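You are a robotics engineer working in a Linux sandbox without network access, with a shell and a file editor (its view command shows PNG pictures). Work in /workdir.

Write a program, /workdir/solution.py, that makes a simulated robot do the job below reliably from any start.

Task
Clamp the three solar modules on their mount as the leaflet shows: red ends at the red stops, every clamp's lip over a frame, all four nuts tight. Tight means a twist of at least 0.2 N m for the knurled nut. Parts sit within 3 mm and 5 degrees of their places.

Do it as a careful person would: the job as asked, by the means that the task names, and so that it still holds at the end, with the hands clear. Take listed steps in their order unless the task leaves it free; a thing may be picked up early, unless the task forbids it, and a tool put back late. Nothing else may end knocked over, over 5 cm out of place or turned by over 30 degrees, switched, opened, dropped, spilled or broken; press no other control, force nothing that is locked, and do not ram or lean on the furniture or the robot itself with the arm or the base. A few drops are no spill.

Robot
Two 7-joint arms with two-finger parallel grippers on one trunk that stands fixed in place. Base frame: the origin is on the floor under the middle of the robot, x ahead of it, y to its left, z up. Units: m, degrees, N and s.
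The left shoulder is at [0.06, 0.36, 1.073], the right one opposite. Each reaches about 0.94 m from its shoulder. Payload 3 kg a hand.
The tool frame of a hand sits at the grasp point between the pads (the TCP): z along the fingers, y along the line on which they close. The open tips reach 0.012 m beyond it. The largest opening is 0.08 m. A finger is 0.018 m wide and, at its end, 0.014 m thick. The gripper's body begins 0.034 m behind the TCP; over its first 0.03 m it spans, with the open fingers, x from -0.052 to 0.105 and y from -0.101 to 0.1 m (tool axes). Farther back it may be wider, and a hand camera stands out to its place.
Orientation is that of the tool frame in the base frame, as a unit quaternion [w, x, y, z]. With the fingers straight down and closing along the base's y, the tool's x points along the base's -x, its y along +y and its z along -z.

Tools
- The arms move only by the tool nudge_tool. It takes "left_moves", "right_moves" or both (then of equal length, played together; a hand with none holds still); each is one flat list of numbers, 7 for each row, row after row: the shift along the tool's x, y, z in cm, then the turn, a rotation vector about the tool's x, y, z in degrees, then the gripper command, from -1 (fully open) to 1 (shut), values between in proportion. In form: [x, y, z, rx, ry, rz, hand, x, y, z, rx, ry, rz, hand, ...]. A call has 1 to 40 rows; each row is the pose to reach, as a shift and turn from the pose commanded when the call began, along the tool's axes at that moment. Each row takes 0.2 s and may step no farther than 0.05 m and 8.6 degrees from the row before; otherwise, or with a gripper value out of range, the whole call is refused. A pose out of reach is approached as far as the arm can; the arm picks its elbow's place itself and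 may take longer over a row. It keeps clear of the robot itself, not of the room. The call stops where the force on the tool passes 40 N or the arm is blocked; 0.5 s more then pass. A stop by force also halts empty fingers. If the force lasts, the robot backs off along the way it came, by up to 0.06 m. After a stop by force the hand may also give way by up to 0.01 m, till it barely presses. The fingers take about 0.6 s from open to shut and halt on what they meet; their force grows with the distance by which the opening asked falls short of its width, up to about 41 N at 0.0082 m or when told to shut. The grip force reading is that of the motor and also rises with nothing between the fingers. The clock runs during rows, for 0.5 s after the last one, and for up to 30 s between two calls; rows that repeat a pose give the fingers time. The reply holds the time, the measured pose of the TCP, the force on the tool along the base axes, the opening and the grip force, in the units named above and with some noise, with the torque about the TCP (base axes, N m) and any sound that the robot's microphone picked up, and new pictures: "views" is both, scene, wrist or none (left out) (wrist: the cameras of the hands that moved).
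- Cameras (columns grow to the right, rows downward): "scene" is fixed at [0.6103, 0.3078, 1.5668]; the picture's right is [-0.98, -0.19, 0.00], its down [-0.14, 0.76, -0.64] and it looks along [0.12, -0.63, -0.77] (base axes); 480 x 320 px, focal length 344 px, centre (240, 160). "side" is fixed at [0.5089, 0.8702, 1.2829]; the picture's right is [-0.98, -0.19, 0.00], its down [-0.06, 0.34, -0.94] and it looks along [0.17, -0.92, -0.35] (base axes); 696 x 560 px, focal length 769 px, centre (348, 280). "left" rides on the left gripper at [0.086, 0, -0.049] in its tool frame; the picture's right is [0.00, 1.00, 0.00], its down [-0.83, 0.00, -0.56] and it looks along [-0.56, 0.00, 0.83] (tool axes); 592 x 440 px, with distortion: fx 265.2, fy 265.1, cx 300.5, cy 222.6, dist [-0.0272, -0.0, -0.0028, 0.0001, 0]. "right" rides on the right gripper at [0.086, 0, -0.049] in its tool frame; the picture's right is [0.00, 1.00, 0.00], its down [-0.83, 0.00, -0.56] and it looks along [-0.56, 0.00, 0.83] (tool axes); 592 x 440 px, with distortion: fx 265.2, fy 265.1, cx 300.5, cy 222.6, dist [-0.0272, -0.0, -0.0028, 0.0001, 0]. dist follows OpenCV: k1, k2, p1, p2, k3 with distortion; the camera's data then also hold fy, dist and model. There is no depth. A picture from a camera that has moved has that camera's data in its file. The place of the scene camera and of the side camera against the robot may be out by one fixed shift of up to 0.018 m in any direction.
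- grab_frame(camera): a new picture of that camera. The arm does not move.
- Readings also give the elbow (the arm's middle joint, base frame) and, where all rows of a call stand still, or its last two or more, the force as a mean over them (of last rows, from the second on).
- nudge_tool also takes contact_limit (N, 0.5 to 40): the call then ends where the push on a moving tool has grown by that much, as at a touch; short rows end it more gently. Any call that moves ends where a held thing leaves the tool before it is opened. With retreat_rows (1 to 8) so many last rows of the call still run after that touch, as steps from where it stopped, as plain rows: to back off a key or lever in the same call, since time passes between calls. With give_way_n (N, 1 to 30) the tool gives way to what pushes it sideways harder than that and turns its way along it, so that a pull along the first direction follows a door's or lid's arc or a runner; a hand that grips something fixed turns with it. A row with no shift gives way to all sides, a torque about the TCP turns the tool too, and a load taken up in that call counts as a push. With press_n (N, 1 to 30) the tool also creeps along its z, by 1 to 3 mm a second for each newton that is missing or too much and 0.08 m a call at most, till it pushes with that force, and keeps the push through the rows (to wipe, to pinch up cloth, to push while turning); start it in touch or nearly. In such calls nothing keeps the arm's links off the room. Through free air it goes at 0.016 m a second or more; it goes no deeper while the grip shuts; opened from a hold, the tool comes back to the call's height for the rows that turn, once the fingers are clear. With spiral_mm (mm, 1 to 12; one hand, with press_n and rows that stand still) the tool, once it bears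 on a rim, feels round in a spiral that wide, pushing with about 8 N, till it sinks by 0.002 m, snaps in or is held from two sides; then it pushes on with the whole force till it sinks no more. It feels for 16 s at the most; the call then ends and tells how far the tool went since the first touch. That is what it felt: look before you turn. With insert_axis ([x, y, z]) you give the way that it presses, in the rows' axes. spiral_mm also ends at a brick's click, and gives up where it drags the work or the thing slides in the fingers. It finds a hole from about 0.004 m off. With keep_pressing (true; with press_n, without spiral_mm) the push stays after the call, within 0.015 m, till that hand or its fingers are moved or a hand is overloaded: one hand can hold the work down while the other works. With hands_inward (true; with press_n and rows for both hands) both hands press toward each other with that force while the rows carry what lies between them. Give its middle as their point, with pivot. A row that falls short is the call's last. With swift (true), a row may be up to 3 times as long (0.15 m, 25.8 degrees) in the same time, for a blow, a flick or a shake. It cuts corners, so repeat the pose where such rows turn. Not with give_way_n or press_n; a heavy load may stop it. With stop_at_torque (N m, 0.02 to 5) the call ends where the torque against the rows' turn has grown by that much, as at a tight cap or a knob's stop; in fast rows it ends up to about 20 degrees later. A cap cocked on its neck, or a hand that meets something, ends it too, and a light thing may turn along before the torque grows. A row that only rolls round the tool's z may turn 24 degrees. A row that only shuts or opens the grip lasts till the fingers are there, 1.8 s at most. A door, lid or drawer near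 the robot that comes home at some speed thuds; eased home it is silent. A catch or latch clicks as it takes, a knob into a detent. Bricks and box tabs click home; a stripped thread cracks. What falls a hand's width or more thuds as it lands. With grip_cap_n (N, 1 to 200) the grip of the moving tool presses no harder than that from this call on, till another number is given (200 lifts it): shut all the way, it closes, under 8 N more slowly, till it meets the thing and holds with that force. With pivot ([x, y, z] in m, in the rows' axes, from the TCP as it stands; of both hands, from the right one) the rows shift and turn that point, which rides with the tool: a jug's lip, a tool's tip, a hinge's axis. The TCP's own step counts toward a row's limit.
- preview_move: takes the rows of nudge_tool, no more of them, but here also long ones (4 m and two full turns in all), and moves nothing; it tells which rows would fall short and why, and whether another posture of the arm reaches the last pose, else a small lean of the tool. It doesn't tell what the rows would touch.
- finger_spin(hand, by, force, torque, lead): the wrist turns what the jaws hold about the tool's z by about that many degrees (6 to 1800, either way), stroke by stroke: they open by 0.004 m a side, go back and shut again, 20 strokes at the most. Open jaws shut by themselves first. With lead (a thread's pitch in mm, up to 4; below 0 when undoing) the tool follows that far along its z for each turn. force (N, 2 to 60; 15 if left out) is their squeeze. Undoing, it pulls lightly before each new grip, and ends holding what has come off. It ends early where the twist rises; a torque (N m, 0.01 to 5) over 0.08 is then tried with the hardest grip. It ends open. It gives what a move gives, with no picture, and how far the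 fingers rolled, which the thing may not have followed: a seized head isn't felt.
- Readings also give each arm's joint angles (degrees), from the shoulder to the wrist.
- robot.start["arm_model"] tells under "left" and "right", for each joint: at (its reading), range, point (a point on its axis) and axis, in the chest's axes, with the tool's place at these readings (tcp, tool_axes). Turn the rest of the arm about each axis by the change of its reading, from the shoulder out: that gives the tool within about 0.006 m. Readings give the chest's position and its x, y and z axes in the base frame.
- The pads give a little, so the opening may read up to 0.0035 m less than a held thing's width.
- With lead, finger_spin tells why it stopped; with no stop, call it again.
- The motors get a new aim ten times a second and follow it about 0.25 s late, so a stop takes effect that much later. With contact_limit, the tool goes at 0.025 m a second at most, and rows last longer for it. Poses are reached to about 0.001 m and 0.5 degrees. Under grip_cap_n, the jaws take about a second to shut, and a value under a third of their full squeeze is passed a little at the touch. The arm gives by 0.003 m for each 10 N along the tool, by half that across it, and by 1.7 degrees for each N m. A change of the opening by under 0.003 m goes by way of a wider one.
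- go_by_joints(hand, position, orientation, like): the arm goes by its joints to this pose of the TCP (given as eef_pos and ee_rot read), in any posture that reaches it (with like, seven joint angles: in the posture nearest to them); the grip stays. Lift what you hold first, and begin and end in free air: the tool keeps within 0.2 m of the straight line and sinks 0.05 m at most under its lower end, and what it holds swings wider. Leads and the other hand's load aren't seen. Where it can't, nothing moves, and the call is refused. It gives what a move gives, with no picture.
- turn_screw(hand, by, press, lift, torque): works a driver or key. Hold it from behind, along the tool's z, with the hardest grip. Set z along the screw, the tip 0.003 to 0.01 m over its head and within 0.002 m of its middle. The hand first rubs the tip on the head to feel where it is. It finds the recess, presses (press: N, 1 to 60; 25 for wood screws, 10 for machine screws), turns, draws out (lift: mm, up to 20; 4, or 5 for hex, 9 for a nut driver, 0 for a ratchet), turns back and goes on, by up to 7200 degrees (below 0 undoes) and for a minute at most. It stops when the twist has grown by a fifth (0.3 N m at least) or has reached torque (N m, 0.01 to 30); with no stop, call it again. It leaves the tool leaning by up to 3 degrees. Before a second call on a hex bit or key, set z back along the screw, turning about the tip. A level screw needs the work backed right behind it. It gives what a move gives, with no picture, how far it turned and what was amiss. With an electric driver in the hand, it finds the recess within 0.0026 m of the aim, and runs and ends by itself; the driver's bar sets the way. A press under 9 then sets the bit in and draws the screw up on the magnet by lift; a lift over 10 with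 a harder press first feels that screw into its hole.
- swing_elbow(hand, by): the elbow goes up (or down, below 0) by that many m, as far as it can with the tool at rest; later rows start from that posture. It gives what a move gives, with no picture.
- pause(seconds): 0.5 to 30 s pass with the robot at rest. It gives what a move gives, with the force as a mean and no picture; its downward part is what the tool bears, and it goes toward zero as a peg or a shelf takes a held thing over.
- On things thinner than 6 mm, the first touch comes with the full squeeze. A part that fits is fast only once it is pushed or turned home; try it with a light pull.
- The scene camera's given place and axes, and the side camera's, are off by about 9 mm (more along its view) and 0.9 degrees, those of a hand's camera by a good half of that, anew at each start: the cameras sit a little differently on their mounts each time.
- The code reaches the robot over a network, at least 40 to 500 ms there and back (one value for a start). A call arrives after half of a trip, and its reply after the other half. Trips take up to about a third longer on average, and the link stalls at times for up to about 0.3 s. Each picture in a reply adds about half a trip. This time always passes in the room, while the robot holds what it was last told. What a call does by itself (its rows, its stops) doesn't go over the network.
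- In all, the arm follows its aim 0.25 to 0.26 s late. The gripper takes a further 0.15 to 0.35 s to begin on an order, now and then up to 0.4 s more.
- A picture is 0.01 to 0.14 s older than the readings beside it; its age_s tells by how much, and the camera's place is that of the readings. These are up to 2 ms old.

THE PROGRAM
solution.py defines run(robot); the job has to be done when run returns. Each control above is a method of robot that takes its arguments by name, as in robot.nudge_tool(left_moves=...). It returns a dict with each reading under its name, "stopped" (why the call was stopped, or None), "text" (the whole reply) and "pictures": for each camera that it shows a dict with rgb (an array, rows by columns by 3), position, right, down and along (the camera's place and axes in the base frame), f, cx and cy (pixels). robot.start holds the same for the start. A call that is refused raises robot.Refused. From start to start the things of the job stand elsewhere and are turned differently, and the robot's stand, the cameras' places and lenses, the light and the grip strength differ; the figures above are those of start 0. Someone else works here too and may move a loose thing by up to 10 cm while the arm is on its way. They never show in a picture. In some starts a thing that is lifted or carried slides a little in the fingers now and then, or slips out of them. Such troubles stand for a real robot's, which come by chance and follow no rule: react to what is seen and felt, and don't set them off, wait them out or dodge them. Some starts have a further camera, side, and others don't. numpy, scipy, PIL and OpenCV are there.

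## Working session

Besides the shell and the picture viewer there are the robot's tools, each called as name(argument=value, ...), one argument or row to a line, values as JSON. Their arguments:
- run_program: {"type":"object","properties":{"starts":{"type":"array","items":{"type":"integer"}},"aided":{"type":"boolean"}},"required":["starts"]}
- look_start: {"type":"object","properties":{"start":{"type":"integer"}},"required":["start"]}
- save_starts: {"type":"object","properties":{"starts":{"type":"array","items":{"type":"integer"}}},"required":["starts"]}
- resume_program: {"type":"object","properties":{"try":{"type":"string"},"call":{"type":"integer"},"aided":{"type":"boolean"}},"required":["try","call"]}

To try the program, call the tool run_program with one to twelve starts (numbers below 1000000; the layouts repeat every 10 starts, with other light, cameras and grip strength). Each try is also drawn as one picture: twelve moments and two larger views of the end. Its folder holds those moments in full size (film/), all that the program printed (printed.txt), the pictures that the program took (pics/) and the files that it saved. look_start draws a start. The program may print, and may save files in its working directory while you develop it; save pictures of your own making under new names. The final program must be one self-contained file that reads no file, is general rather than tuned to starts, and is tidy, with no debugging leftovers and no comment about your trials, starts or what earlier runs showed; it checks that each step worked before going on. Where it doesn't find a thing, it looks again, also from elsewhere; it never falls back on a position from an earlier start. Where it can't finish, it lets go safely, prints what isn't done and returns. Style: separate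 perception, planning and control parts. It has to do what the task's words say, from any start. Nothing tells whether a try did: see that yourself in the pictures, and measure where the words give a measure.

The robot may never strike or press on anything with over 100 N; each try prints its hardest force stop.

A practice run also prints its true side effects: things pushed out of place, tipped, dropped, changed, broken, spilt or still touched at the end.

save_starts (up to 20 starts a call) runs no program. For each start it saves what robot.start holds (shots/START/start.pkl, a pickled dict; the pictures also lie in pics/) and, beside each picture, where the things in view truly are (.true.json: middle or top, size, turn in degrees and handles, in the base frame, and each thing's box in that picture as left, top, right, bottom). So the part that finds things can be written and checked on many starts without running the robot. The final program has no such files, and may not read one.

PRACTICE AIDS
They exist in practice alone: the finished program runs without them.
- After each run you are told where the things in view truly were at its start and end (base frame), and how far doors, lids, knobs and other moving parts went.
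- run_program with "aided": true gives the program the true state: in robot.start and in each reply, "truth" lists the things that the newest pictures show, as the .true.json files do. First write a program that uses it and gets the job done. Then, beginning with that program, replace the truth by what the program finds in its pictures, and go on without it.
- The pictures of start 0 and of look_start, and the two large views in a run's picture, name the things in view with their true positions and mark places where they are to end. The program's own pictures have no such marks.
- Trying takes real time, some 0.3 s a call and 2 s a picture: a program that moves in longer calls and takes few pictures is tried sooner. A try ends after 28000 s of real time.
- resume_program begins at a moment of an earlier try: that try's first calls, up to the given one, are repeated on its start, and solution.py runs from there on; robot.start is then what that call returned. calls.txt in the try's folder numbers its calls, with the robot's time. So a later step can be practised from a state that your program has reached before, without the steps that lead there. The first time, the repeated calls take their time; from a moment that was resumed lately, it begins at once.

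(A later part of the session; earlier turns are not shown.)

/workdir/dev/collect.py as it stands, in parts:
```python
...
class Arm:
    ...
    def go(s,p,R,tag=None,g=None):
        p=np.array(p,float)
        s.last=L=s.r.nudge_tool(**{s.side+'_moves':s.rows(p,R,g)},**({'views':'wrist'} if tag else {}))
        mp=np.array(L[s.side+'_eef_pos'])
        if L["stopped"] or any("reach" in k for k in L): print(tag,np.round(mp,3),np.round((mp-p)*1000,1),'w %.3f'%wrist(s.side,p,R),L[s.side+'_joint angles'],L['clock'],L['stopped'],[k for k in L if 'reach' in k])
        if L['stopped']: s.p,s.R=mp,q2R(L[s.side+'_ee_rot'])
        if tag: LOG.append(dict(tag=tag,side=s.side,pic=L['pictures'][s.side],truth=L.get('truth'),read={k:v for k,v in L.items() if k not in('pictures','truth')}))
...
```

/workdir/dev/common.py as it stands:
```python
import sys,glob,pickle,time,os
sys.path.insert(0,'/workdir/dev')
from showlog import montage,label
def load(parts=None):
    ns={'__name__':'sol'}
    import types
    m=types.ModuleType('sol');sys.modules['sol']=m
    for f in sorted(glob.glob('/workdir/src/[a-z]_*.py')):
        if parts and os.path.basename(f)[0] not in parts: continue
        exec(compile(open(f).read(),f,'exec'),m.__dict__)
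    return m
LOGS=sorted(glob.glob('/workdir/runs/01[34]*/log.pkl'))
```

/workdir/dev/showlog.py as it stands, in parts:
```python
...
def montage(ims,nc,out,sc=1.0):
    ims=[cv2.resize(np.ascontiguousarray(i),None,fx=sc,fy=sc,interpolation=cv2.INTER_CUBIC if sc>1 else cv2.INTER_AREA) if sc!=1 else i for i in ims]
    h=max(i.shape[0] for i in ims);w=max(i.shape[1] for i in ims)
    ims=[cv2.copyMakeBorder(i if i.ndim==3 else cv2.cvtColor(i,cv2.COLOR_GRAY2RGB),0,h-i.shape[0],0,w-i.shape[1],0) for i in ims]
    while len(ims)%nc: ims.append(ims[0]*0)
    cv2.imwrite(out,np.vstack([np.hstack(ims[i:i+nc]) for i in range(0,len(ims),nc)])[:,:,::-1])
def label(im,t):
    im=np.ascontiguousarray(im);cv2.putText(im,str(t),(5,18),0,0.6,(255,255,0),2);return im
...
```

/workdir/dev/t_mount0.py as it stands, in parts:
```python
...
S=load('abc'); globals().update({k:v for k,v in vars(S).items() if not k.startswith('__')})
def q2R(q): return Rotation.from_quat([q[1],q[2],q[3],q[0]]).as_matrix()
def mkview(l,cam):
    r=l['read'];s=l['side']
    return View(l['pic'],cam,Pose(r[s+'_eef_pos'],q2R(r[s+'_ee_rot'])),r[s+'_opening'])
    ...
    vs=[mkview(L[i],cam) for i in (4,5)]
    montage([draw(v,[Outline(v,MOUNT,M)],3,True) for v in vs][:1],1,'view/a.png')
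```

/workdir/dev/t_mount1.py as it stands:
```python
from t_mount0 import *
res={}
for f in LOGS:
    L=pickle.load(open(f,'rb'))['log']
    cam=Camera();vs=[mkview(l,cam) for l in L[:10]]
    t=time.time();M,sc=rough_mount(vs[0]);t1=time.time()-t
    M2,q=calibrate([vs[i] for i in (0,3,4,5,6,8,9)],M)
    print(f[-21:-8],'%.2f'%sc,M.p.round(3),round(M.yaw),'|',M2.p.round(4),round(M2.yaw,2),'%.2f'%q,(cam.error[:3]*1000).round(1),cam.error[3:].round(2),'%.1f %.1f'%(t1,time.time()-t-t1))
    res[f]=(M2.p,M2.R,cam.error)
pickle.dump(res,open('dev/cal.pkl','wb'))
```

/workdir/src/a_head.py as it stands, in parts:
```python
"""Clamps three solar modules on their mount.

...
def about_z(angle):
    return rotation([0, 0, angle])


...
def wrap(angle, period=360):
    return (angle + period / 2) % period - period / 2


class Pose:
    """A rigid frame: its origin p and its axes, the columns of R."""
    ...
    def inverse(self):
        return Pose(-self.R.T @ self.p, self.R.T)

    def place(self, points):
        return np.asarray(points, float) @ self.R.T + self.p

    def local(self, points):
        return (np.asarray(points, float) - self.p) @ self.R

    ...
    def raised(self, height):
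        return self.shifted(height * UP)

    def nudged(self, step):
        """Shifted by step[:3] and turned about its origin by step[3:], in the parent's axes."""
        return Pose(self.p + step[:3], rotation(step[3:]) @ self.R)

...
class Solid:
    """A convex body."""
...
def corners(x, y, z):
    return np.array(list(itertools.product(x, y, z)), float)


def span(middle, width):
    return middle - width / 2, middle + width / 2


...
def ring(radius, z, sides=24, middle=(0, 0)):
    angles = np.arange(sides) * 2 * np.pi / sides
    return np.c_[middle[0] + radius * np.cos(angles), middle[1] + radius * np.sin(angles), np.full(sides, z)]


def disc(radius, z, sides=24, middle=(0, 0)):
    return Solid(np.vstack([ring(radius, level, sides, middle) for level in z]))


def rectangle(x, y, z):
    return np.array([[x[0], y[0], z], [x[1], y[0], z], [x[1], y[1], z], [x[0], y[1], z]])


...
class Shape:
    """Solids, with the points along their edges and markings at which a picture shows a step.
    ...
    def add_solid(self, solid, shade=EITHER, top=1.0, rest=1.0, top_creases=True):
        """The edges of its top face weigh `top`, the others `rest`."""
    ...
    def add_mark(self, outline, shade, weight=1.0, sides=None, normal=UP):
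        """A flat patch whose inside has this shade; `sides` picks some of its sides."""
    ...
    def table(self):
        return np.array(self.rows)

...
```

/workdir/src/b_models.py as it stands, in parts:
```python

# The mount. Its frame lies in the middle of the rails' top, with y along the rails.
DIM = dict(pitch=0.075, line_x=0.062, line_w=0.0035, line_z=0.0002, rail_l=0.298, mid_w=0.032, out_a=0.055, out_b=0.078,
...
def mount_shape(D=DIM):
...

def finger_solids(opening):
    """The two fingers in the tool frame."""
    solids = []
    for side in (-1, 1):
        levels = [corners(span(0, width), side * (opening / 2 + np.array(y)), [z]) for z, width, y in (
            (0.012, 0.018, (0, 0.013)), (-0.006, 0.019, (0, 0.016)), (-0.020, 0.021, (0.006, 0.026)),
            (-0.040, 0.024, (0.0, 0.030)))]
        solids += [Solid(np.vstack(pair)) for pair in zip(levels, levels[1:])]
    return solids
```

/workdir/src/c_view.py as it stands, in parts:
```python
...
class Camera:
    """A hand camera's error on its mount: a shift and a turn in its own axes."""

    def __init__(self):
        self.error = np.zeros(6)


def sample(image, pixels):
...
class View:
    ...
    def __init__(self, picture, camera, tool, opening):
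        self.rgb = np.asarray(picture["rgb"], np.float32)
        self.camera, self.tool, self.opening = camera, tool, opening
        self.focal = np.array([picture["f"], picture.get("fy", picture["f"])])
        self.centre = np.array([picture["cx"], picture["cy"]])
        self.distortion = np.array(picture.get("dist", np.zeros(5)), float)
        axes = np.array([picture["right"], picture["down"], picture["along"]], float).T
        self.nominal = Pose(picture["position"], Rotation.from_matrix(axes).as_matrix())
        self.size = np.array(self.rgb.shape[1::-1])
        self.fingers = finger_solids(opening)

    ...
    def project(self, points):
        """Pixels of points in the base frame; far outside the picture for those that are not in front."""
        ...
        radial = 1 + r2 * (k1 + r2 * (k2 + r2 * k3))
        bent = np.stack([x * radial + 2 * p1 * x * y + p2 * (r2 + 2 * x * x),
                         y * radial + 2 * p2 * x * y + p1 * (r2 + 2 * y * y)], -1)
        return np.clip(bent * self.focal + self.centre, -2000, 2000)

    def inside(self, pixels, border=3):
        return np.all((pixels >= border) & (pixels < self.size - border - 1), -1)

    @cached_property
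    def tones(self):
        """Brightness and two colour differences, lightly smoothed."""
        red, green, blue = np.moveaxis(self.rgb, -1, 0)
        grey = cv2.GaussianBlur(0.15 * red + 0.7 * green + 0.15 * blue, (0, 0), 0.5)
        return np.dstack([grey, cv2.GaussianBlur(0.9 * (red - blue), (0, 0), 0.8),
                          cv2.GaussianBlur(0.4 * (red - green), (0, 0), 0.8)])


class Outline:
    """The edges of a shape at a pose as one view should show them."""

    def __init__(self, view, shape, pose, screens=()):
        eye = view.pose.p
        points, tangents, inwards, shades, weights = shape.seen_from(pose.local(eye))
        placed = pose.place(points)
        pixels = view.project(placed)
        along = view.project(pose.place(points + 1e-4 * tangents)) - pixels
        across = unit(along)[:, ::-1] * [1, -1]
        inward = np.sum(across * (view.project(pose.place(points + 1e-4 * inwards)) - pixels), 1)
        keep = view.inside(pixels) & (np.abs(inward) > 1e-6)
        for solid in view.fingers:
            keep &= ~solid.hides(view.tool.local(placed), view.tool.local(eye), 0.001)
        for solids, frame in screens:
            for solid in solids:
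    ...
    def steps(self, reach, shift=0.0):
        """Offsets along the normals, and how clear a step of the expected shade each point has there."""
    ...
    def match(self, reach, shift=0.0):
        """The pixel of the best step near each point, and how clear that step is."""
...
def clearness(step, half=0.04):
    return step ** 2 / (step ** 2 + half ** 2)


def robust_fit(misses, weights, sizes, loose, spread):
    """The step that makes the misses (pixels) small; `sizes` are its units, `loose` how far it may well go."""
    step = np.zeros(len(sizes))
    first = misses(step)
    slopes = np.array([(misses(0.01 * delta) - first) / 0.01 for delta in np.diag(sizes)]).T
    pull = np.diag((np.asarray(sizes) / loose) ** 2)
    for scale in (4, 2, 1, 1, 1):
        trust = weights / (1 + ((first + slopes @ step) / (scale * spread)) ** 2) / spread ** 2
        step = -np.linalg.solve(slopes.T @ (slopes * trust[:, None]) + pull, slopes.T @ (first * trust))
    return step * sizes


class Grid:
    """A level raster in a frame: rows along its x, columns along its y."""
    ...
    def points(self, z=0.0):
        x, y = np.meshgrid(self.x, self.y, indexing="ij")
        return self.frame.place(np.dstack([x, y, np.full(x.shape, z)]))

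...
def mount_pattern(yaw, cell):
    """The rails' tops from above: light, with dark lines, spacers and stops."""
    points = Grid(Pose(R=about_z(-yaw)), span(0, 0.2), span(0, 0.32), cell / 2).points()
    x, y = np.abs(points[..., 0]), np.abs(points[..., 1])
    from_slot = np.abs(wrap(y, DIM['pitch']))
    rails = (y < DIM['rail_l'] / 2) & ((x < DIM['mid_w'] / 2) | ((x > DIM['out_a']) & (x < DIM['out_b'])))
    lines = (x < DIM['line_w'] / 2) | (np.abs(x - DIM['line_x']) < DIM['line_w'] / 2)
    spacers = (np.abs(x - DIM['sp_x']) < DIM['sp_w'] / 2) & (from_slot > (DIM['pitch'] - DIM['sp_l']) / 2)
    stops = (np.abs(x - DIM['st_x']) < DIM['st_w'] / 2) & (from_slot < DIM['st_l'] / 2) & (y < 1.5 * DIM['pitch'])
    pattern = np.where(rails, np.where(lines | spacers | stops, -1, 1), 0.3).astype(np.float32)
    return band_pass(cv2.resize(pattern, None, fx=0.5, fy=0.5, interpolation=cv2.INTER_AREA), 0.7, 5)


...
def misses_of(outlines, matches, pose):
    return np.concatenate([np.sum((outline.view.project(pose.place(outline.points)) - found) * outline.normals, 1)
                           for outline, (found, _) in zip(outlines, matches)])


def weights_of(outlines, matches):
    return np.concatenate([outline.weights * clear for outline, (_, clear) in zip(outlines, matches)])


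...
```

```bash
cd /workdir; cat > dev/t_mount2.py <<'E'
from t_mount0 import *
from scipy.spatial import cKDTree
cal=pickle.load(open('dev/cal.pkl','rb'))
D=dict(S.DIM)
if os.path.exists('dev/dim.pkl'): D=pickle.load(open('dev/dim.pkl','rb'))
keys=list(D)
data=[]
for f in LOGS:
    L=pickle.load(open(f,'rb'))['log'];cam=Camera();cam.error=cal[f][2].copy()
    data.append([f,cam,Pose(cal[f][0],cal[f][1]),[mkview(L[i],cam) for i in (0,3,4,5,6,8,9)]])
intr=np.zeros(5)
def setintr(v,x):
    if not hasattr(v,'k0'): v.k0=(v.focal.copy(),v.centre.copy(),v.distortion.copy())
    v.focal=v.k0[0]+x[:2];v.centre=v.k0[1]+x[2:4];v.distortion=v.k0[2]+[x[4]*0.01,0,0,0,0]
nk=len(keys)
for it in range(5):
    sh=mount_shape(D);tree=cKDTree(sh.table[:,:3]);dP=[]
    for k in keys:
        t2=mount_shape({**D,k:D[k]+1e-6}).table[:,:3];d,i=cKDTree(t2).query(sh.table[:,:3]);dP.append((t2[i]-sh.table[:,:3])*1000*(d<1e-5)[:,None])
    N=nk+5+10*len(data);H=np.zeros((N,N));g=np.zeros(N);allr=[];pv=[]
    for s,(f,cam,M,vs) in enumerate(data):
        for v in vs: setintr(v,intr)
        outs=[Outline(v,sh,M) for v in vs];ms=[o.match(2) for o in outs];w=weights_of(outs,ms)
        r=misses_of(outs,ms,M);J=[]
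        P0=[o.points.copy() for o in outs];idx=[tree.query(p)[1] for p in P0]
        for k in range(nk):
            for o,p,i in zip(outs,P0,idx): o.points=p+dP[k][i]*0.01
            J.append((misses_of(outs,ms,M)-r)/0.01)
        for o,p in zip(outs,P0): o.points=p
        for k in range(5):
            for v in vs: setintr(v,intr+np.eye(5)[k]*0.01)
            J.append((misses_of(outs,ms,M)-r)/0.01)
        for v in vs: setintr(v,intr)
        sizes=np.array([0.001]*3+[0.2]*3+[0.001]*3+[0.2]);e0=cam.error.copy()
        for k in range(10):
            st=np.eye(10)[k]*sizes*0.01;cam.error=e0+st[:6]
            J.append((misses_of(outs,ms,M.nudged(np.r_[st[6:9],0,0,st[9]]))-r)/0.01)
        cam.error=e0;J=np.array(J).T;tw=w/(1+(r/0.35)**2)
        ix=np.r_[np.arange(nk+5),nk+5+10*s+np.arange(10)]
        H[np.ix_(ix,ix)]+=J.T@(J*tw[:,None]);g[ix]+=J.T@(r*tw);allr.append(r[w>0.5])
        if it==4:
            row=[]
            for o,m in zip(outs,ms):
                rr=misses_of([o],[m],M);ww=o.weights*m[1]/(1+(rr/0.35)**2)
                row.append(np.linalg.solve(o.normals.T@(o.normals*ww[:,None]),o.normals.T@(rr*ww)))
            print(f[-15:-8],M.p.round(4),round(M.yaw,2),(cam.error[:3]*1000).round(1),' '.join('%+.2f,%+.2f'%tuple(x) for x in row))
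    lam=np.ones(N)*0.5
    if len(sys.argv)<2: lam[nk:nk+5]=1e9
    x=-np.linalg.solve(H+np.diag(lam),g)
    for k,key in enumerate(keys): D[key]+=x[k]/1000
    intr+=x[nk:nk+5]
    for s,d in enumerate(data):
        st=x[nk+5+10*s:][:10]*sizes;d[1].error=d[1].error+st[:6];d[2]=d[2].nudged(np.r_[st[6:9],0,0,st[9]])
    print(it,np.median(np.abs(np.concatenate(allr))).round(3),intr.round(2))
print({k:round(float(v)*1000,2) for k,v in D.items()})
if len(sys.argv)<2:
    pickle.dump(D,open('dev/dim.pkl','wb'));pickle.dump({f:(M.p,M.R,c.error) for f,c,M,_ in data},open('dev/cal.pkl','wb'))
E
time python dev/t_mount2.py; python dev/t_mount2.py intr | tail -4
```

```text
0 0.459 [-0.  0. -0. -0.  0.]
1 0.234 [-0.  0. -0. -0.  0.]
2 0.175 [-0.  0. -0. -0.  0.]
3 0.163 [-0.  0. -0. -0.  0.]
_start0 [ 0.7897 -0.2307  0.7697] -0.02 [1.4 1.  1.4] +0.09,+0.07 +0.06,+0.20 -0.07,-0.09 -0.04,+0.16 +0.10,-0.03 -0.20,-0.07 -0.01,-0.03
_start1 [ 0.7903 -0.2296  0.7701] 0.02 [-2.4 -1.7 -8.1] +0.01,+0.00 -0.00,-0.02 +0.11,-0.16 -0.13,+0.25 -0.23,+0.15 -0.13,-0.02 +0.29,-0.03
_start8 [ 0.7897 -0.1801  0.7694] 0.12 [-0.8  1.4 -5. ] +0.05,-0.00 +0.09,+0.28 -0.06,-0.13 -0.02,+0.14 +0.00,+0.03 +0.19,+0.09 -0.09,-0.03
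_start2 [ 0.7894 -0.2302  0.7692] -0.05 [0.  1.7 0.1] +0.19,+0.01 -0.03,-0.01 +0.03,-0.00 -0.01,+0.08 -0.07,-0.06 -0.38,-0.11 +0.01,+0.01
start21 [ 0.7897 -0.2303  0.7695] -0.07 [-1.3  2.7  5.8] +0.10,+0.00 -0.06,-0.14 -0.05,-0.05 -0.02,+0.02 +0.35,+0.04 +0.01,-0.09 -0.14,+0.07
_start3 [ 0.7899 -0.1795  0.7703] 0.09 [0.5 4.6 5.2] +0.10,+0.07 +0.01,+0.07 +0.03,-0.06 -0.05,+0.12 +0.20,-0.03 +0.16,+0.04 -0.38,-0.03
start30 [ 0.7903 -0.2305  0.77  ] -0.03 [ 3.5 -4.5 -8.7] +0.09,-0.01 +0.01,+0.02 -0.06,+0.01 +0.04,-0.07 -0.01,-0.01 -0.05,-0.05 -0.02,+0.04
_start4 [ 0.7896 -0.23    0.7699] 0.0 [ 2.9 -3.2 -1.7] -0.01,+0.04 +0.01,+0.05 -0.03,-0.03 -0.02,+0.08 +0.03,-0.04 +0.17,+0.05 +0.01,-0.01
start46 [ 0.7904 -0.2304  0.77  ] 0.04 [ 3.9 -2.8 -6. ] +0.01,+0.07 +0.10,+0.27 +0.24,-0.09 -0.03,+0.16 +0.04,-0.07 -0.26,-0.03 -0.23,-0.06
_start5 [ 0.7901 -0.2294  0.7695] -0.04 [-3.  -2.9  0.6] +0.04,+0.02 -0.01,+0.03 +0.03,-0.07 -0.03,+0.12 -0.02,-0.00 -0.06,-0.03 -0.00,+0.01
start58 [ 0.7902 -0.1799  0.7691] 0.01 [2.9 2.5 4.6] +0.14,+0.08 -0.05,-0.12 -0.01,+0.02 +0.01,-0.02 -0.72,-0.10 +0.07,+0.09 +0.22,-0.00
_start6 [ 0.7909 -0.2293  0.7703] -0.02 [ 2.  -1.6 -4.7] +0.07,+0.05 -0.02,-0.01 -0.14,+0.05 -0.02,+0.09 -0.02,-0.11 +0.04,+0.01 +0.08,-0.03
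start69 [ 0.7896 -0.2299  0.7704] 0.05 [ 2.7  2.3 -7.2] +0.06,+0.16 +0.05,+0.05 +0.11,+0.01 +0.04,-0.07 +0.02,-0.16 -0.12,+0.06 -0.41,-0.06
_start7 [ 0.7895 -0.2293  0.7696] 0.05 [ 4.6 -2.  -1.7] +0.09,+0.02 -0.06,-0.18 +0.11,-0.00 +0.01,-0.06 -0.36,-0.00 -0.17,-0.02 +0.14,+0.04
_start9 [ 0.7898 -0.23    0.7699] -0.07 [ 2.1  0.4 -5.1] +0.16,+0.11 -0.01,+0.12 +0.01,-0.02 -0.02,+0.06 +0.04,-0.12 -0.02,+0.00 +0.05,-0.03
4 0.161 [-0.  0. -0. -0.  0.]
{'pitch': 75.0, 'line_x': 62.95, 'line_w': 3.73, 'line_z': 0.26, 'rail_l': 299.37, 'mid_w': 32.05, 'out_a': 54.97, 'out_b': 78.73, 'sp_x': 62.96, 'sp_w': 9.61, 'sp_l': 17.98, 'sp_h': 6.2, 'sp_c': 2.58, 'st_x': 74.7, 'st_w': 7.56, 'st_l': 35.56, 'st_h': 6.08, 'st_c': 2.27}
_start7 [ 0.7895 -0.2293  0.7697] 0.05 [ 4.5 -2.2 -2.2] +0.02,-0.05 -0.06,-0.18 +0.12,+0.01 -0.00,-0.05 -0.39,+0.04 -0.10,-0.01 +0.13,+0.06
_start9 [ 0.7898 -0.23    0.7699] -0.07 [ 2.   0.2 -5.6] +0.10,+0.05 -0.01,+0.12 +0.02,-0.01 -0.04,+0.06 +0.01,-0.06 +0.08,+0.02 +0.04,-0.02
4 0.152 [ 0.39  0.71 -0.54 -0.33  0.07]
{'pitch': 75.01, 'line_x': 62.97, 'line_w': 3.73, 'line_z': 0.26, 'rail_l': 299.39, 'mid_w': 32.06, 'out_a': 54.93, 'out_b': 78.78, 'sp_x': 62.98, 'sp_w': 9.59, 'sp_l': 17.97, 'sp_h': 6.11, 'sp_c': 2.42, 'st_x': 74.73, 'st_w': 7.57, 'st_l': 35.55, 'st_h': 5.97, 'st_c': 2.15}
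real	0m40.021s
user	0m46.760s
sys	0m1.423s
```

```bash
cd /workdir; python - <<'E'
s=open('src/c_view.py').read()
s=s.replace('''    """A hand camera's error on its mount: a shift and a turn in its own axes."""

    def __init__(self):
        self.error = np.zeros(6)
''','''    """A hand camera: its given pose in the tool frame, and the error of that as a shift and a turn."""

    def __init__(self, picture, tool):
        axes = np.array([picture["right"], picture["down"], picture["along"]], float).T
        self.given = tool.inverse() @ Pose(picture["position"], Rotation.from_matrix(axes).as_matrix())
        self.error = np.zeros(6)
''')
s=s.replace('''        axes = np.array([picture["right"], picture["down"], picture["along"]], float).T
        self.nominal = Pose(picture["position"], Rotation.from_matrix(axes).as_matrix())
        self.size''','''        self.nominal = tool @ camera.given
        self.size''')
open('src/c_view.py','w').write(s)
s=open('dev/t_mount0.py').read()
s=s.replace("def mkview","def mkcam(l):\n    r=l['read'];s=l['side'];return Camera(l['pic'],Pose(r[s+'_eef_pos'],q2R(r[s+'_ee_rot'])))\ndef mkview")
open('dev/t_mount0.py','w').write(s)
s=open('dev/t_mount2.py').read()
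s=s.replace("cam=Camera();","cam=mkcam(L[0]);")
open('dev/t_mount2.py','w').write(s)
s=open('dev/t_mount1.py').read()
s=s.replace("cam=Camera();","cam=mkcam(L[0]);")
open('dev/t_mount1.py','w').write(s)
E
python dev/t_mount2.py | tail -17
```

```text
_start0 [ 0.79   -0.2302  0.7702] -0.01 [1.9 1.7 1.2] +0.04,+0.04 +0.00,+0.02 +0.18,-0.01 -0.00,+0.03 +0.08,-0.02 -0.11,-0.04 -0.20,+0.00
_start1 [ 0.7896 -0.2302  0.7691] -0.04 [-2.8 -2.6 -7.5] +0.09,+0.03 +0.13,+0.48 +0.02,-0.14 -0.07,+0.25 +0.09,-0.01 -0.03,-0.01 -0.13,-0.01
_start8 [ 0.7899 -0.1799  0.769 ] 0.16 [-0.6  1.  -4.6] +0.09,+0.09 +0.04,+0.07 +0.09,-0.10 +0.01,+0.06 -0.30,-0.04 +0.23,+0.16 -0.24,-0.04
_start2 [ 0.7898 -0.23    0.7698] 0.06 [ 0.   2.  -0.2] +0.10,+0.07 +0.09,+0.27 +0.06,-0.05 -0.03,+0.23 +0.12,-0.10 -0.14,-0.04 -0.31,-0.04
start21 [ 0.7898 -0.2301  0.7691] -0.17 [-0.8  2.2  6. ] +0.14,+0.03 -0.09,-0.14 +0.03,-0.05 -0.02,-0.01 +0.24,+0.01 -0.04,-0.18 -0.14,+0.07
_start3 [ 0.7898 -0.1798  0.7691] -0.03 [0.5 4.4 5.8] +0.20,+0.03 +0.02,+0.17 -0.17,-0.02 -0.03,+0.18 +0.29,-0.11 +0.14,+0.02 -0.29,+0.02
start30 [ 0.7899 -0.23    0.7698] -0.04 [ 4.1 -4.6 -8.9] +0.02,-0.05 +0.03,+0.00 +0.02,-0.02 +0.09,-0.20 +0.05,+0.08 -0.07,-0.09 -0.34,+0.08
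_start4 [ 0.7899 -0.23    0.7699] 0.06 [ 2.8 -2.9 -1.6] -0.00,+0.09 +0.05,+0.13 -0.03,-0.03 +0.00,+0.02 -0.02,-0.07 -0.09,+0.04 +0.10,-0.03
start46 [ 0.7897 -0.2303  0.77  ] -0.01 [ 3.8 -3.1 -6.6] +0.05,+0.03 +0.06,+0.21 +0.24,-0.07 -0.18,+0.44 -0.04,-0.03 -0.02,-0.00 -0.27,-0.04
_start5 [ 0.79   -0.23    0.7701] 0.06 [-3.7 -2.6 -0. ] +0.08,+0.11 -0.02,-0.09 +0.18,+0.07 +0.14,-0.31 -0.11,-0.12 -0.07,+0.05 -0.09,-0.00
start58 [ 0.7901 -0.1799  0.7689] -0.09 [3.  2.2 4.9] +0.21,+0.07 +0.00,-0.02 +0.02,+0.05 +0.07,-0.16 -0.20,-0.12 +0.10,+0.06 -0.06,+0.02
_start6 [ 0.79   -0.2298  0.7695] 0.01 [ 2.  -2.7 -4.5] -0.01,+0.10 -0.02,+0.02 +0.21,+0.02 +0.03,+0.03 +0.21,-0.13 -0.28,-0.06 -0.20,-0.01
start69 [ 0.7901 -0.2301  0.7706] 0.1 [ 2.2  3.3 -7.3] +0.02,+0.11 -0.02,-0.02 +0.24,+0.05 -0.05,+0.09 +0.13,-0.17 -0.12,+0.02 -0.29,-0.03
_start7 [ 0.79   -0.2301  0.7699] 0.05 [ 3.6 -1.9 -1.8] +0.12,+0.04 -0.05,-0.19 -0.06,-0.02 +0.05,-0.21 -0.48,+0.05 -0.05,+0.02 +0.28,+0.04
_start9 [ 0.7903 -0.23    0.7697] -0.02 [ 2.2  0.9 -5.2] +0.05,-0.02 -0.07,-0.18 +0.12,+0.01 +0.03,-0.14 +0.04,+0.05 -0.19,-0.08 -0.02,+0.08
4 0.166 [-0.  0. -0. -0.  0.]
{'pitch': 75.01, 'line_x': 62.97, 'line_w': 3.73, 'line_z': 0.26, 'rail_l': 299.47, 'mid_w': 32.05, 'out_a': 54.93, 'out_b': 78.78, 'sp_x': 62.97, 'sp_w': 9.59, 'sp_l': 17.97, 'sp_h': 6.02, 'sp_c': 2.3, 'st_x': 74.72, 'st_w': 7.56, 'st_l': 35.53, 'st_h': 6.04, 'st_c': 2.17}
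```

```bash
cd /workdir; cat > dev/t_mod0.py <<'E'
from t_mount0 import *
cal=pickle.load(open('dev/cal.pkl','rb'))
ims=[]
for f in LOGS[:3]:
    D=pickle.load(open(f,'rb'));L=D['log'];cam=mkcam(L[0]);cam.error=cal[f][2]
    for l in L:
        if l['tag']=='close solar module':
            v=mkview(l,cam)
            t=min([t for t in D['truth'] if t['name']=='solar module'],key=lambda t:np.linalg.norm(np.array(t['centre'])-v.tool.p))
            g=Grid(Pose([*t['centre'][:2],0.754],about_z(t['yaw']+90)),span(0,0.16),span(0,0.07),0.0002)
            im=sample(v.rgb,v.project(g.points())).astype(np.uint8).transpose(1,0,2).copy()
            for k in range(0,800,50): cv2.line(im,(k,0),(k,8),(255,255,0),1)
            for k in range(25,350,50): cv2.line(im,(0,k),(8,k),(255,255,0),1)
            ims.append(im)
montage(ims[:4],2,'view/a.png')
E
python dev/t_mod0.py
```

```text
(no output)
```

View /workdir/view/a.png

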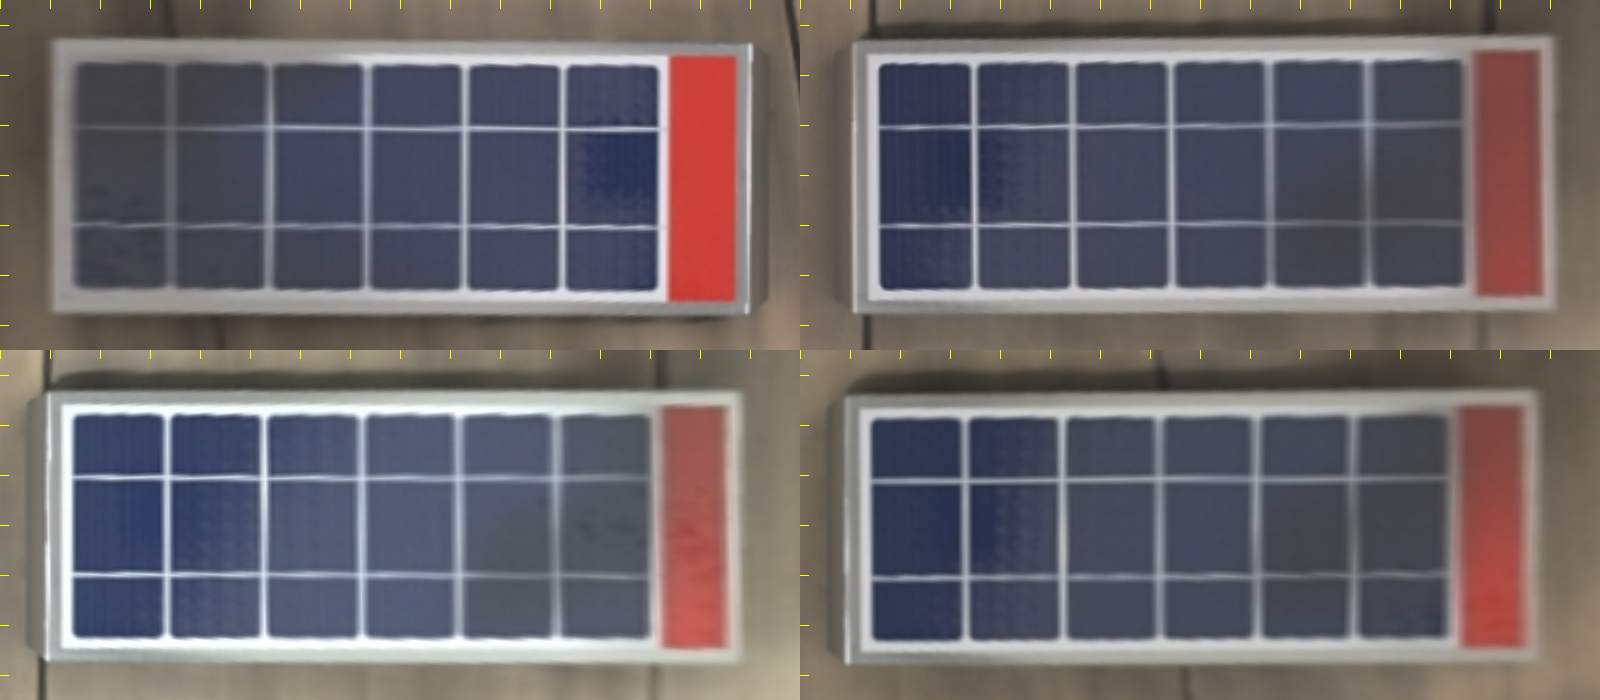

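```bash
cd /workdir; python - <<'E'
s=open('src/b_models.py').read()
a=s.index("# The mount. Its frame");b=s.index("def finger_solids")
new='''# The mount's frame lies in the middle of the rails' top, with y along the rails.
PITCH = 0.075
SLOTS = PITCH * np.array([-1, 0, 1])
STUDS = PITCH * np.array([-1.5, -0.5, 0.5, 1.5])
RAIL_HEIGHT, RAIL_LENGTH = 0.030, 0.2995
RAILS = ((-0.0788, -0.055), (-0.016, 0.016), (0.055, 0.0788))
GROOVES, GROOVE_WIDTH = (-0.063, 0.0, 0.063), 0.0037
SPACER_SIZE = (0.0096, 0.018)
STOP_X, STOP_SIZE = 0.0747, (0.0076, 0.0355)
BLOCK_HEIGHT = 0.006
STUD_HEIGHT = 0.031


def block(x, y, size):
    """A spacer or a stop, bevelled at its top."""
    bevel = 0.0022
    foot = corners(span(x, size[0]), span(y, size[1]), (0, BLOCK_HEIGHT - bevel))
    top = corners(span(x, size[0] - 2 * bevel), span(y, size[1] - 2 * bevel), [BLOCK_HEIGHT])
    return Solid(np.vstack([foot, top]))


def mount_shape():
    shape = Shape(0.004)
    length = span(0, RAIL_LENGTH)
    for rail, groove in zip(RAILS, GROOVES):
        shape.add_solid(box(rail, length, (-0.016, 0)), top=0.3, rest=0)
        ends = np.r_[length[0], np.ravel([span(y, 0.022) for y in STUDS]), length[1]]
        for piece in ends.reshape(-1, 2):
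            shape.add_mark(rectangle(span(groove, GROOVE_WIDTH), piece, 0.00025), DARK, sides=(1, 3))
    shape.spacing = 0.002
    for side in (-1, 1):
        blocks = [block(side * GROOVES[2], y, SPACER_SIZE) for y in STUDS]
        for solid in blocks + [block(side * STOP_X, y, STOP_SIZE) for y in SLOTS]:
            shape.add_solid(solid, DARK, top_creases=False)
    shape.solids += [disc(0.0028, (0, STUD_HEIGHT), 8, (0, y)) for y in STUDS]
    shape.solids += [box(span(0, 0.182), span(y, 0.026), (-RAIL_HEIGHT, -0.016)) for y in (-0.141, 0.141)]
    return shape


MOUNT = mount_shape()

PD = dict(module=dict(l=0.140, w=0.055, c0=-0.0558, cp=0.0196, cl=0.0184, cw=0.045, cz=-0.0003, r0=0.0537, r1=0.067, rw=0.049),
          mid=dict(l=0.032, w=0.028, t=0.003, b=0.018, h=0.015, r=0.0035),
          end=dict(l=0.016, w=0.028, t=0.003, b=0.018, h=0.018, r=0.0035),
          nut=dict(R=0.0122, R2=0.0125, t=0.011, r=0.00325))


def module_shape(D):
    shape = Shape(0.004)
    shape.add_solid(box(span(0, D['l']), span(0, D['w']), (-0.014, 0)), top=0.5, rest=0)
    for i in range(6):
        cell = rectangle(span(D['c0'] + i * D['cp'], D['cl']), span(0, D['cw']), D['cz'])
        shape.add_mark(cell, DARK, sides=(0, 2))
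        shape.add_mark(cell, DARK, 0.3, sides=(1, 3))
    shape.add_mark(rectangle((D['r0'], D['r1']), span(0, D['rw']), D['cz']), DARK)
    shape.solids = [box(span(0, D['l']), span(0, D['w']), (-0.014, -0.001))]
    return shape


def mid_shape(D):
    shape = Shape(0.0015)
    shape.add_solid(box(span(0, D['l']), span(0, D['w']), (-D['t'], 0)), rest=0.2)
    shape.add_solid(box(span(0, D['b']), span(0, D['w']), (-D['h'], -D['t'])), top=0, rest=0.2)
    shape.add_mark(ring(D['r'], 0, 20), DARK, 2)
    return shape


def end_shape(D):
    shape = Shape(0.0015)
    shape.add_solid(box((-D['b'] / 2, D['l']), span(0, D['w']), (-D['t'], 0)), DARK, top_creases=False)
    shape.add_solid(box(span(0, D['b']), span(0, D['w']), (-D['h'], -D['t'])), DARK, top=0, rest=0.7)
    shape.add_mark(ring(D['r'], 0, 20), DARK, 1.5)
    return shape


def nut_shape(D):
    shape = Shape(0.0015)
    shape.add_solid(disc(D['R2'], (-D['t'], -0.0005)), top=0, rest=0.2)
    shape.add_mark(ring(D['R'], 0, 48), EITHER)
    shape.add_mark(ring(D['r'], 0, 20), DARK, 2)
    return shape


'''
open('src/b_models.py','w').write(s[:a]+new+s[b:])
s=open('src/c_view.py').read()
a=s.index("    from_slot = ");b=s.index("    pattern = np.where")
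s=s[:a]+'''    from_slot = np.abs(wrap(y, PITCH))
    rails = (y < RAIL_LENGTH / 2) & ((x < RAILS[1][1]) | ((x > RAILS[2][0]) & (x < RAILS[2][1])))
    lines = (x < GROOVE_WIDTH / 2) | (np.abs(x - GROOVES[2]) < GROOVE_WIDTH / 2)
    spacers = (np.abs(x - GROOVES[2]) < SPACER_SIZE[0] / 2) & (from_slot > (PITCH - SPACER_SIZE[1]) / 2)
    stops = (np.abs(x - STOP_X) < STOP_SIZE[0] / 2) & (from_slot < STOP_SIZE[1] / 2) & (y < STUDS[-1])
'''+s[b:]
s=s.replace('''def robust_fit(misses, weights, sizes, loose, spread):
    """The step that makes the misses (pixels) small; `sizes` are its units, `loose` how far it may well go."""
''','''def robust_fit(misses, weights, sizes, loose, spread, gone=0.0):
    """The step that makes the misses (pixels) small.

    `sizes` are its units; `loose` tells how far it may well lead, together with the way already gone.
    """
''').replace("slopes.T @ (first * trust))","slopes.T @ (first * trust) + pull @ (gone / sizes))")
s+='''

POSE_UNITS = np.array([0.001] * 3 + [2.0] * 3)
LYING_FLAT = np.array([0.01, 0.01, 0.0003, 1e-3, 1e-3, 30])


def agreement(outlines, half=0.04):
    """The share of the outlines at which the pictures show a step, from 0 to 1."""
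    total = sum(outline.weights.sum() for outline in outlines)
    found = 0.0
    for outline in outlines:
        _, size = outline.steps(2.5)
        here = size[:, 4:7].max(1)
        found += np.sum(outline.weights * clearness(here, half) * here / (size.max(1) + 1e-6))
    return found / max(total, 1e-9)


def fit_pose(views, shape, pose, loose=LYING_FLAT, reaches=(4, 3, 2, 2), screens=()):
    """The pose near the given one at which a shape's edges lie on the pictures', and their agreement."""
    gone = np.zeros(6)
    for reach in (*reaches, None):
        outlines = [Outline(view, shape, pose, screens) for view in views]
        outlines = [outline for outline in outlines if outline.share > 0.25]
        if not outlines or reach is None:
            return pose, agreement(outlines)
        matches = [outline.match(reach) for outline in outlines]
        step = robust_fit(lambda step: misses_of(outlines, matches, pose.nudged(step)),
                          0.3 * weights_of(outlines, matches), POSE_UNITS, loose, 0.2 * reach, gone)
        pose, gone = pose.nudged(step), gone + step
'''
open('src/c_view.py','w').write(s)
E
cat > dev/t_parts.py <<'E'
from t_mount0 import *
from scipy.spatial import cKDTree
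cal=pickle.load(open('dev/cal.pkl','rb'))
NAMES={'solar module':('module',module_shape,0.754),'mid clamp':('mid',mid_shape,0.755),'end clamp':('end',end_shape,0.758),'knurled nut':('nut',nut_shape,0.757)}
def truepose(t):
    k,_,z=NAMES[t['name']];R=about_z(t['yaw']+(90 if k=='module' else 0));p=np.array([*t['centre'][:2],z])
    if k=='end': p=p-R[:,0]*0.0035
    return Pose(p,R)
if __name__=='__main__':
  for name,(k,mk,z) in NAMES.items():
    D=dict(PD[k]);keys=list(D);items=[]
    for f in LOGS:
        X=pickle.load(open(f,'rb'));L=X['log'];cam=mkcam(L[0]);cam.error=cal[f][2];M=Pose(*cal[f][:2])
        vs=[mkview(l,cam) for l in L if l['tag'].startswith('close') or l['tag'] in('mr','ml','mc','nm','mlow')]
        for l in L:
            if l['tag']=='close '+name:
                t=min([t for t in X['truth'] if t['name']==name],key=lambda t:np.linalg.norm(np.array(t['centre'])-l['read']['right_eef_pos']))
                P=truepose(t).raised(M.p[2]-0.77)
                use=[v for v in vs if np.linalg.norm(v.pose.p-P.p)<(0.25 if k=='module' else 0.19)]
                items.append([use,P,P,M])
    loose=np.array([.01,.01,.003,1e-3,1e-3,30 if k!='nut' else 1e-3])
    for it in range(4):
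        sh=mk(D);tree=cKDTree(sh.table[:,:3]);dP=[]
        for key in keys:
            t2=mk({**D,key:D[key]+1e-6}).table[:,:3];d,i=cKDTree(t2).query(sh.table[:,:3]);dP.append((t2[i]-sh.table[:,:3])*1000*(d<1e-5)[:,None])
        H=np.eye(len(keys))*2;g=np.zeros(len(keys));sc=[]
        for itx in items:
            vs,P,P0,M=itx;scr=[(MOUNT.solids[:3],M)]
            P,q=fit_pose(vs,sh,P,loose,(3,2) if it==0 else (2,),scr);itx[1]=P;sc.append(q)
            outs=[o for o in (Outline(v,sh,P,scr) for v in vs) if o.share>0.25];ms=[o.match(2) for o in outs];w=weights_of(outs,ms);r=misses_of(outs,ms,P)
            p0=[o.points.copy() for o in outs];idx=[tree.query(p)[1] for p in p0];J=[]
            for j in range(len(keys)):
                for o,p,i in zip(outs,p0,idx): o.points=p+dP[j][i]*0.01
                J.append((misses_of(outs,ms,P)-r)/0.01)
            for o,p in zip(outs,p0): o.points=p
            for j in (0,1,2,5): J.append((misses_of(outs,ms,P.nudged(np.eye(6)[j]*POSE_UNITS*0.01))-r)/0.01)
            J=np.array(J).T;tw=w/(1+(r/0.4)**2);A=J.T@(J*tw[:,None])+np.eye(J.shape[1])*0.01;b=J.T@(r*tw);n=len(keys)
            K=A[:n,n:]@np.linalg.inv(A[n:,n:]);H+=A[:n,:n]-K@A[n:,:n];g+=b[:n]-K@b[n:]
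        x=-np.linalg.solve(H,g)
        for j,key in enumerate(keys): D[key]+=x[j]/1000
    e=np.array([np.r_[(P0.local(P.p))*1000,wrap(P.yaw-P0.yaw)] for _,P,P0,_ in items])
    print(k,{a:round(float(b)*1000,2) for a,b in D.items()},'\n   n',len(e),'err mean',e.mean(0).round(2),'sd',e.std(0).round(2),'max',abs(e).max(0).round(1),'score',np.percentile(sc,[0,10,50]).round(2))
E
time python dev/t_parts.py
```

```text
module {'l': 139.72, 'w': 54.68, 'c0': -55.55, 'cp': 19.56, 'cl': 18.07, 'cw': 44.98, 'cz': 0.39, 'r0': 53.59, 'r1': 66.67, 'rw': 48.82} 
   n 20 err mean [-0.02  0.07 -0.14  0.05] sd [0.41 0.32 0.53 0.3 ] max [0.9 0.5 1.3 0.5] score [0.83 0.86 0.94]
mid {'l': 31.81, 'w': 27.67, 't': 3.49, 'b': 17.78, 'h': 14.63, 'r': 3.69} 
   n 28 err mean [ 0.27 -0.12 -0.02  0.18] sd [0.44 0.43 0.64 0.28] max [1.5 1.4 1.9 0.7] score [0.81 0.85 0.88]
end {'l': 15.85, 'w': 27.63, 't': 3.52, 'b': 17.6, 'h': 17.63, 'r': 3.66} 
   n 24 err mean [ 0.01 -0.05  0.17  0.03] sd [0.4  0.42 0.49 0.36] max [0.9 1.2 1.2 0.8] score [0.6  0.64 0.72]
nut {'R': 12.13, 'R2': 12.46, 't': 9.85, 'r': 3.28} 
   n 30 err mean [-0.12 -0.06  0.51 -0.  ] sd [0.92 0.61 1.18 0.  ] max [3.5 2.3 5.  0. ] score [0.75 0.76 0.82]
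real	0m28.845s
user	0m27.950s
sys	0m1.088s
```

```bash
cd /workdir; python - <<'E'
s=open('src/b_models.py').read()
a=s.index("PD = dict(");b=s.index("def finger_solids")
new='''
# A part's frame lies in its top face, at its hole or middle; x points to the red end or to a lip.
MODULE_SIZE = (0.140, 0.055, 0.014)
RED_BAND = ((0.0536, 0.0667), span(0, 0.0488))
CLAMP_BODY, CLAMP_LENGTH, LIP_END, LIP_THICKNESS = 0.0177, 0.0277, 0.0159, 0.0035
NUT_RADIUS, NUT_HEAD, NUT_COLLAR = 0.0125, 0.010, 0.0065


def module_shape():
    shape = Shape(0.004)
    shape.add_solid(box(span(0, 0.1397), span(0, 0.0547), (-MODULE_SIZE[2], -0.0003)), top=0.5, rest=0)
    for i in range(6):
        cell = rectangle(span(-0.05555 + i * 0.01956, 0.0181), span(0, 0.045), 0.0001)
        shape.add_mark(cell, DARK, sides=(0, 2))
        shape.add_mark(cell, DARK, 0.3, sides=(1, 3))
    shape.add_mark(rectangle(*RED_BAND, 0.0001), DARK)
    return shape


def mid_clamp_shape(height):
    shape = Shape(0.0015)
    length = span(0, CLAMP_LENGTH)
    shape.add_solid(box((-LIP_END, LIP_END), length, (-LIP_THICKNESS, 0)), rest=0.2)
    shape.add_solid(box(span(0, CLAMP_BODY), length, (-height, -LIP_THICKNESS)), top=0, rest=0.2)
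    shape.add_mark(ring(0.0037, 0, 20), DARK, 2)
    return shape


def end_clamp_shape(height):
    shape = Shape(0.0015)
    length = span(0, CLAMP_LENGTH)
    shape.add_solid(box((-CLAMP_BODY / 2, LIP_END), length, (-LIP_THICKNESS, 0)), DARK, top_creases=False)
    shape.add_solid(box(span(0, CLAMP_BODY), length, (-height, -LIP_THICKNESS)), DARK, top=0, rest=0.7)
    shape.add_mark(ring(0.0037, 0, 20), DARK, 1.5)
    return shape


def nut_shape(height):
    shape = Shape(0.0015)
    shape.add_solid(disc(NUT_RADIUS, (-NUT_HEAD, -0.0005)), top=0, rest=0.2)
    shape.solids.append(disc(NUT_COLLAR, (-height, -NUT_HEAD), 12))
    shape.add_mark(ring(0.01213, 0, 48), EITHER)
    shape.add_mark(ring(0.0033, 0, 20), DARK, 2)
    return shape


@dataclass(eq=False)
class Kind:
    name: str
    count: int
    shape: Shape
    height: float
    period: float  # the turn after which it looks the same; 0 for a round thing


MODULE = Kind("solar module", 3, module_shape(), MODULE_SIZE[2], 360)
MID_CLAMP = Kind("mid clamp", 2, mid_clamp_shape(0.0147), 0.015, 180)
END_CLAMP = Kind("end clamp", 2, end_clamp_shape(0.0177), 0.018, 360)
NUT = Kind("knurled nut", 4, nut_shape(0.017), 0.017, 0)
SMALL_KINDS = (MID_CLAMP, END_CLAMP, NUT)


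'''
open('src/b_models.py','w').write(s[:a]+new+s[b:])
s=open('src/c_view.py').read()
s=s.replace('''

class Outline:''','''
    @cached_property
    def warmth(self):
        """Redness against blueness: high on wood, low on metal, whatever the light."""
        smooth = np.log(cv2.GaussianBlur(self.rgb, (0, 0), 0.8) + 6)
        return smooth[..., 0] - smooth[..., 2]

    def shows(self, points, screens=()):
        """Which of these points lie in the picture, and behind neither the fingers nor the screens."""
        free = np.full(self.rgb.shape[:2], 255, np.uint8)
        for solids, frame in ((self.fingers, self.tool), *screens):
            for solid in solids:
                hull = cv2.convexHull(self.project(frame.place(solid.corners)).round().astype(np.int32))
                cv2.fillConvexPoly(free, hull, 0)
        pixels = self.project(points)
        return self.inside(pixels) & (sample(cv2.erode(free, np.ones((3, 3))), pixels) > 250)

    def sharpness(self, points):
        """Grows with the pixels that a level patch at each point covers."""
        sight = self.pose.p - points
        return (sight[..., 2] / np.linalg.norm(sight, axis=-1) ** 3 / 20) ** 2


class Outline:''')
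open('src/c_view.py','w').write(s)
E
cat > dev/t_map.py <<'E'
from t_mount0 import *
cal=pickle.load(open('dev/cal.pkl','rb'))
ims=[]
for f in LOGS:
    X=pickle.load(open(f,'rb'));L=X['log'];cam=mkcam(L[0]);cam.error=cal[f][2];M=Pose(*cal[f][:2])
    vs=[mkview(l,cam) for l in L[:10]]
    g=Grid(M.raised(-0.03),(-0.32,0.30),(-0.55,0.45),0.002);P=g.points(0.015)
    row=[];num=0;den=1e-6
    rail=M.place(np.array([[x,y,0] for x in (-0.01,0.01,-0.069,0.069,-0.058,0.058) for y in np.linspace(-0.14,0.14,30)]))
    inner=(np.abs(g.x[:,None]+0.08)<0.18)&(np.abs(g.y[None]+0.05)<0.37)
    for v in vs:
        ok=v.shows(P,[(MOUNT.solids[:3],M)]);c=sample(v.warmth,v.project(P));r=sample(v.warmth,v.project(rail))[v.shows(rail)]
        w=np.median(c[ok&inner]);gr=np.median(r)
        row.append('%.2f/%.2f'%(w,gr))
        wt=ok*v.sharpness(P);num=num+wt*np.clip((w-c)/(w-gr),-0.3,1.3);den=den+wt
    print(f[-15:-8],*row)
    ims.append(label(np.dstack([np.clip(num/den*200+30,0,255).astype(np.uint8)[::-1,::-1]]*3),f[-15:-8]))
montage(ims[:12],3,'view/a.png',1.15)
E
python dev/t_map.py
```

```text
_start0 0.25/0.04 0.24/0.03 0.23/0.02 0.25/0.01 0.22/0.03 0.23/0.03 0.25/0.04 0.25/0.04 0.24/0.04 0.22/0.04
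_start1 0.22/0.00 0.22/-0.01 0.21/-0.02 0.21/-0.02 0.20/-0.01 0.20/0.00 0.22/0.01 0.22/0.01 0.21/0.01 0.20/0.01
_start8 0.26/0.04 0.26/0.04 0.24/0.02 0.25/0.01 0.21/0.03 0.24/0.04 0.26/0.05 0.26/0.05 0.24/0.05 0.17/0.05
_start2 0.18/-0.04 0.17/-0.04 0.16/-0.06 0.17/-0.06 0.15/-0.05 0.16/-0.04 0.17/-0.03 0.17/-0.03 0.16/-0.04 0.16/-0.03
start21 0.30/0.08 0.29/0.06 0.28/0.06 0.28/0.06 0.26/0.07 0.28/0.08 0.30/0.08 0.30/0.09 0.28/0.08 0.26/0.09
_start3 0.28/0.06 0.27/0.05 0.26/0.04 0.26/0.03 0.24/0.05 0.26/0.06 0.28/0.07 0.28/0.07 0.26/0.07 0.24/0.07
start30 0.35/0.13 0.34/0.12 0.33/0.11 0.34/0.11 0.32/0.13 0.33/0.13 0.35/0.14 0.35/0.14 0.34/0.14 0.32/0.14
_start4 0.21/-0.00 0.20/-0.01 0.19/-0.02 0.20/-0.03 0.19/-0.01 0.19/-0.01 0.21/0.00 0.21/0.00 0.20/-0.00 0.20/0.01
start46 0.26/0.04 0.26/0.03 0.25/0.02 0.25/0.02 0.24/0.04 0.25/0.04 0.27/0.05 0.26/0.05 0.25/0.04 0.23/0.05
_start5 0.26/0.05 0.25/0.03 0.24/0.03 0.25/0.01 0.22/0.04 0.25/0.04 0.26/0.05 0.26/0.05 0.25/0.05 0.22/0.05
start58 0.25/0.04 0.24/0.03 0.23/0.03 0.24/0.01 0.19/0.03 0.23/0.04 0.25/0.05 0.24/0.05 0.23/0.05 0.16/0.05
_start6 0.45/0.24 0.45/0.24 0.44/0.22 0.45/0.22 0.43/0.24 0.43/0.24 0.46/0.24 0.45/0.24 0.44/0.25 0.41/0.25
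start69 0.26/0.04 0.25/0.03 0.24/0.02 0.25/0.02 0.23/0.04 0.25/0.05 0.26/0.05 0.26/0.05 0.24/0.05 0.22/0.06
_start7 0.26/0.05 0.26/0.04 0.26/0.03 0.25/0.03 0.25/0.04 0.26/0.05 0.26/0.06 0.26/0.05 0.26/0.05 0.25/0.06
_start9 0.27/0.07 0.26/0.06 0.25/0.05 0.26/0.04 0.23/0.06 0.25/0.06 0.28/0.07 0.27/0.07 0.24/0.07 0.22/0.07
```

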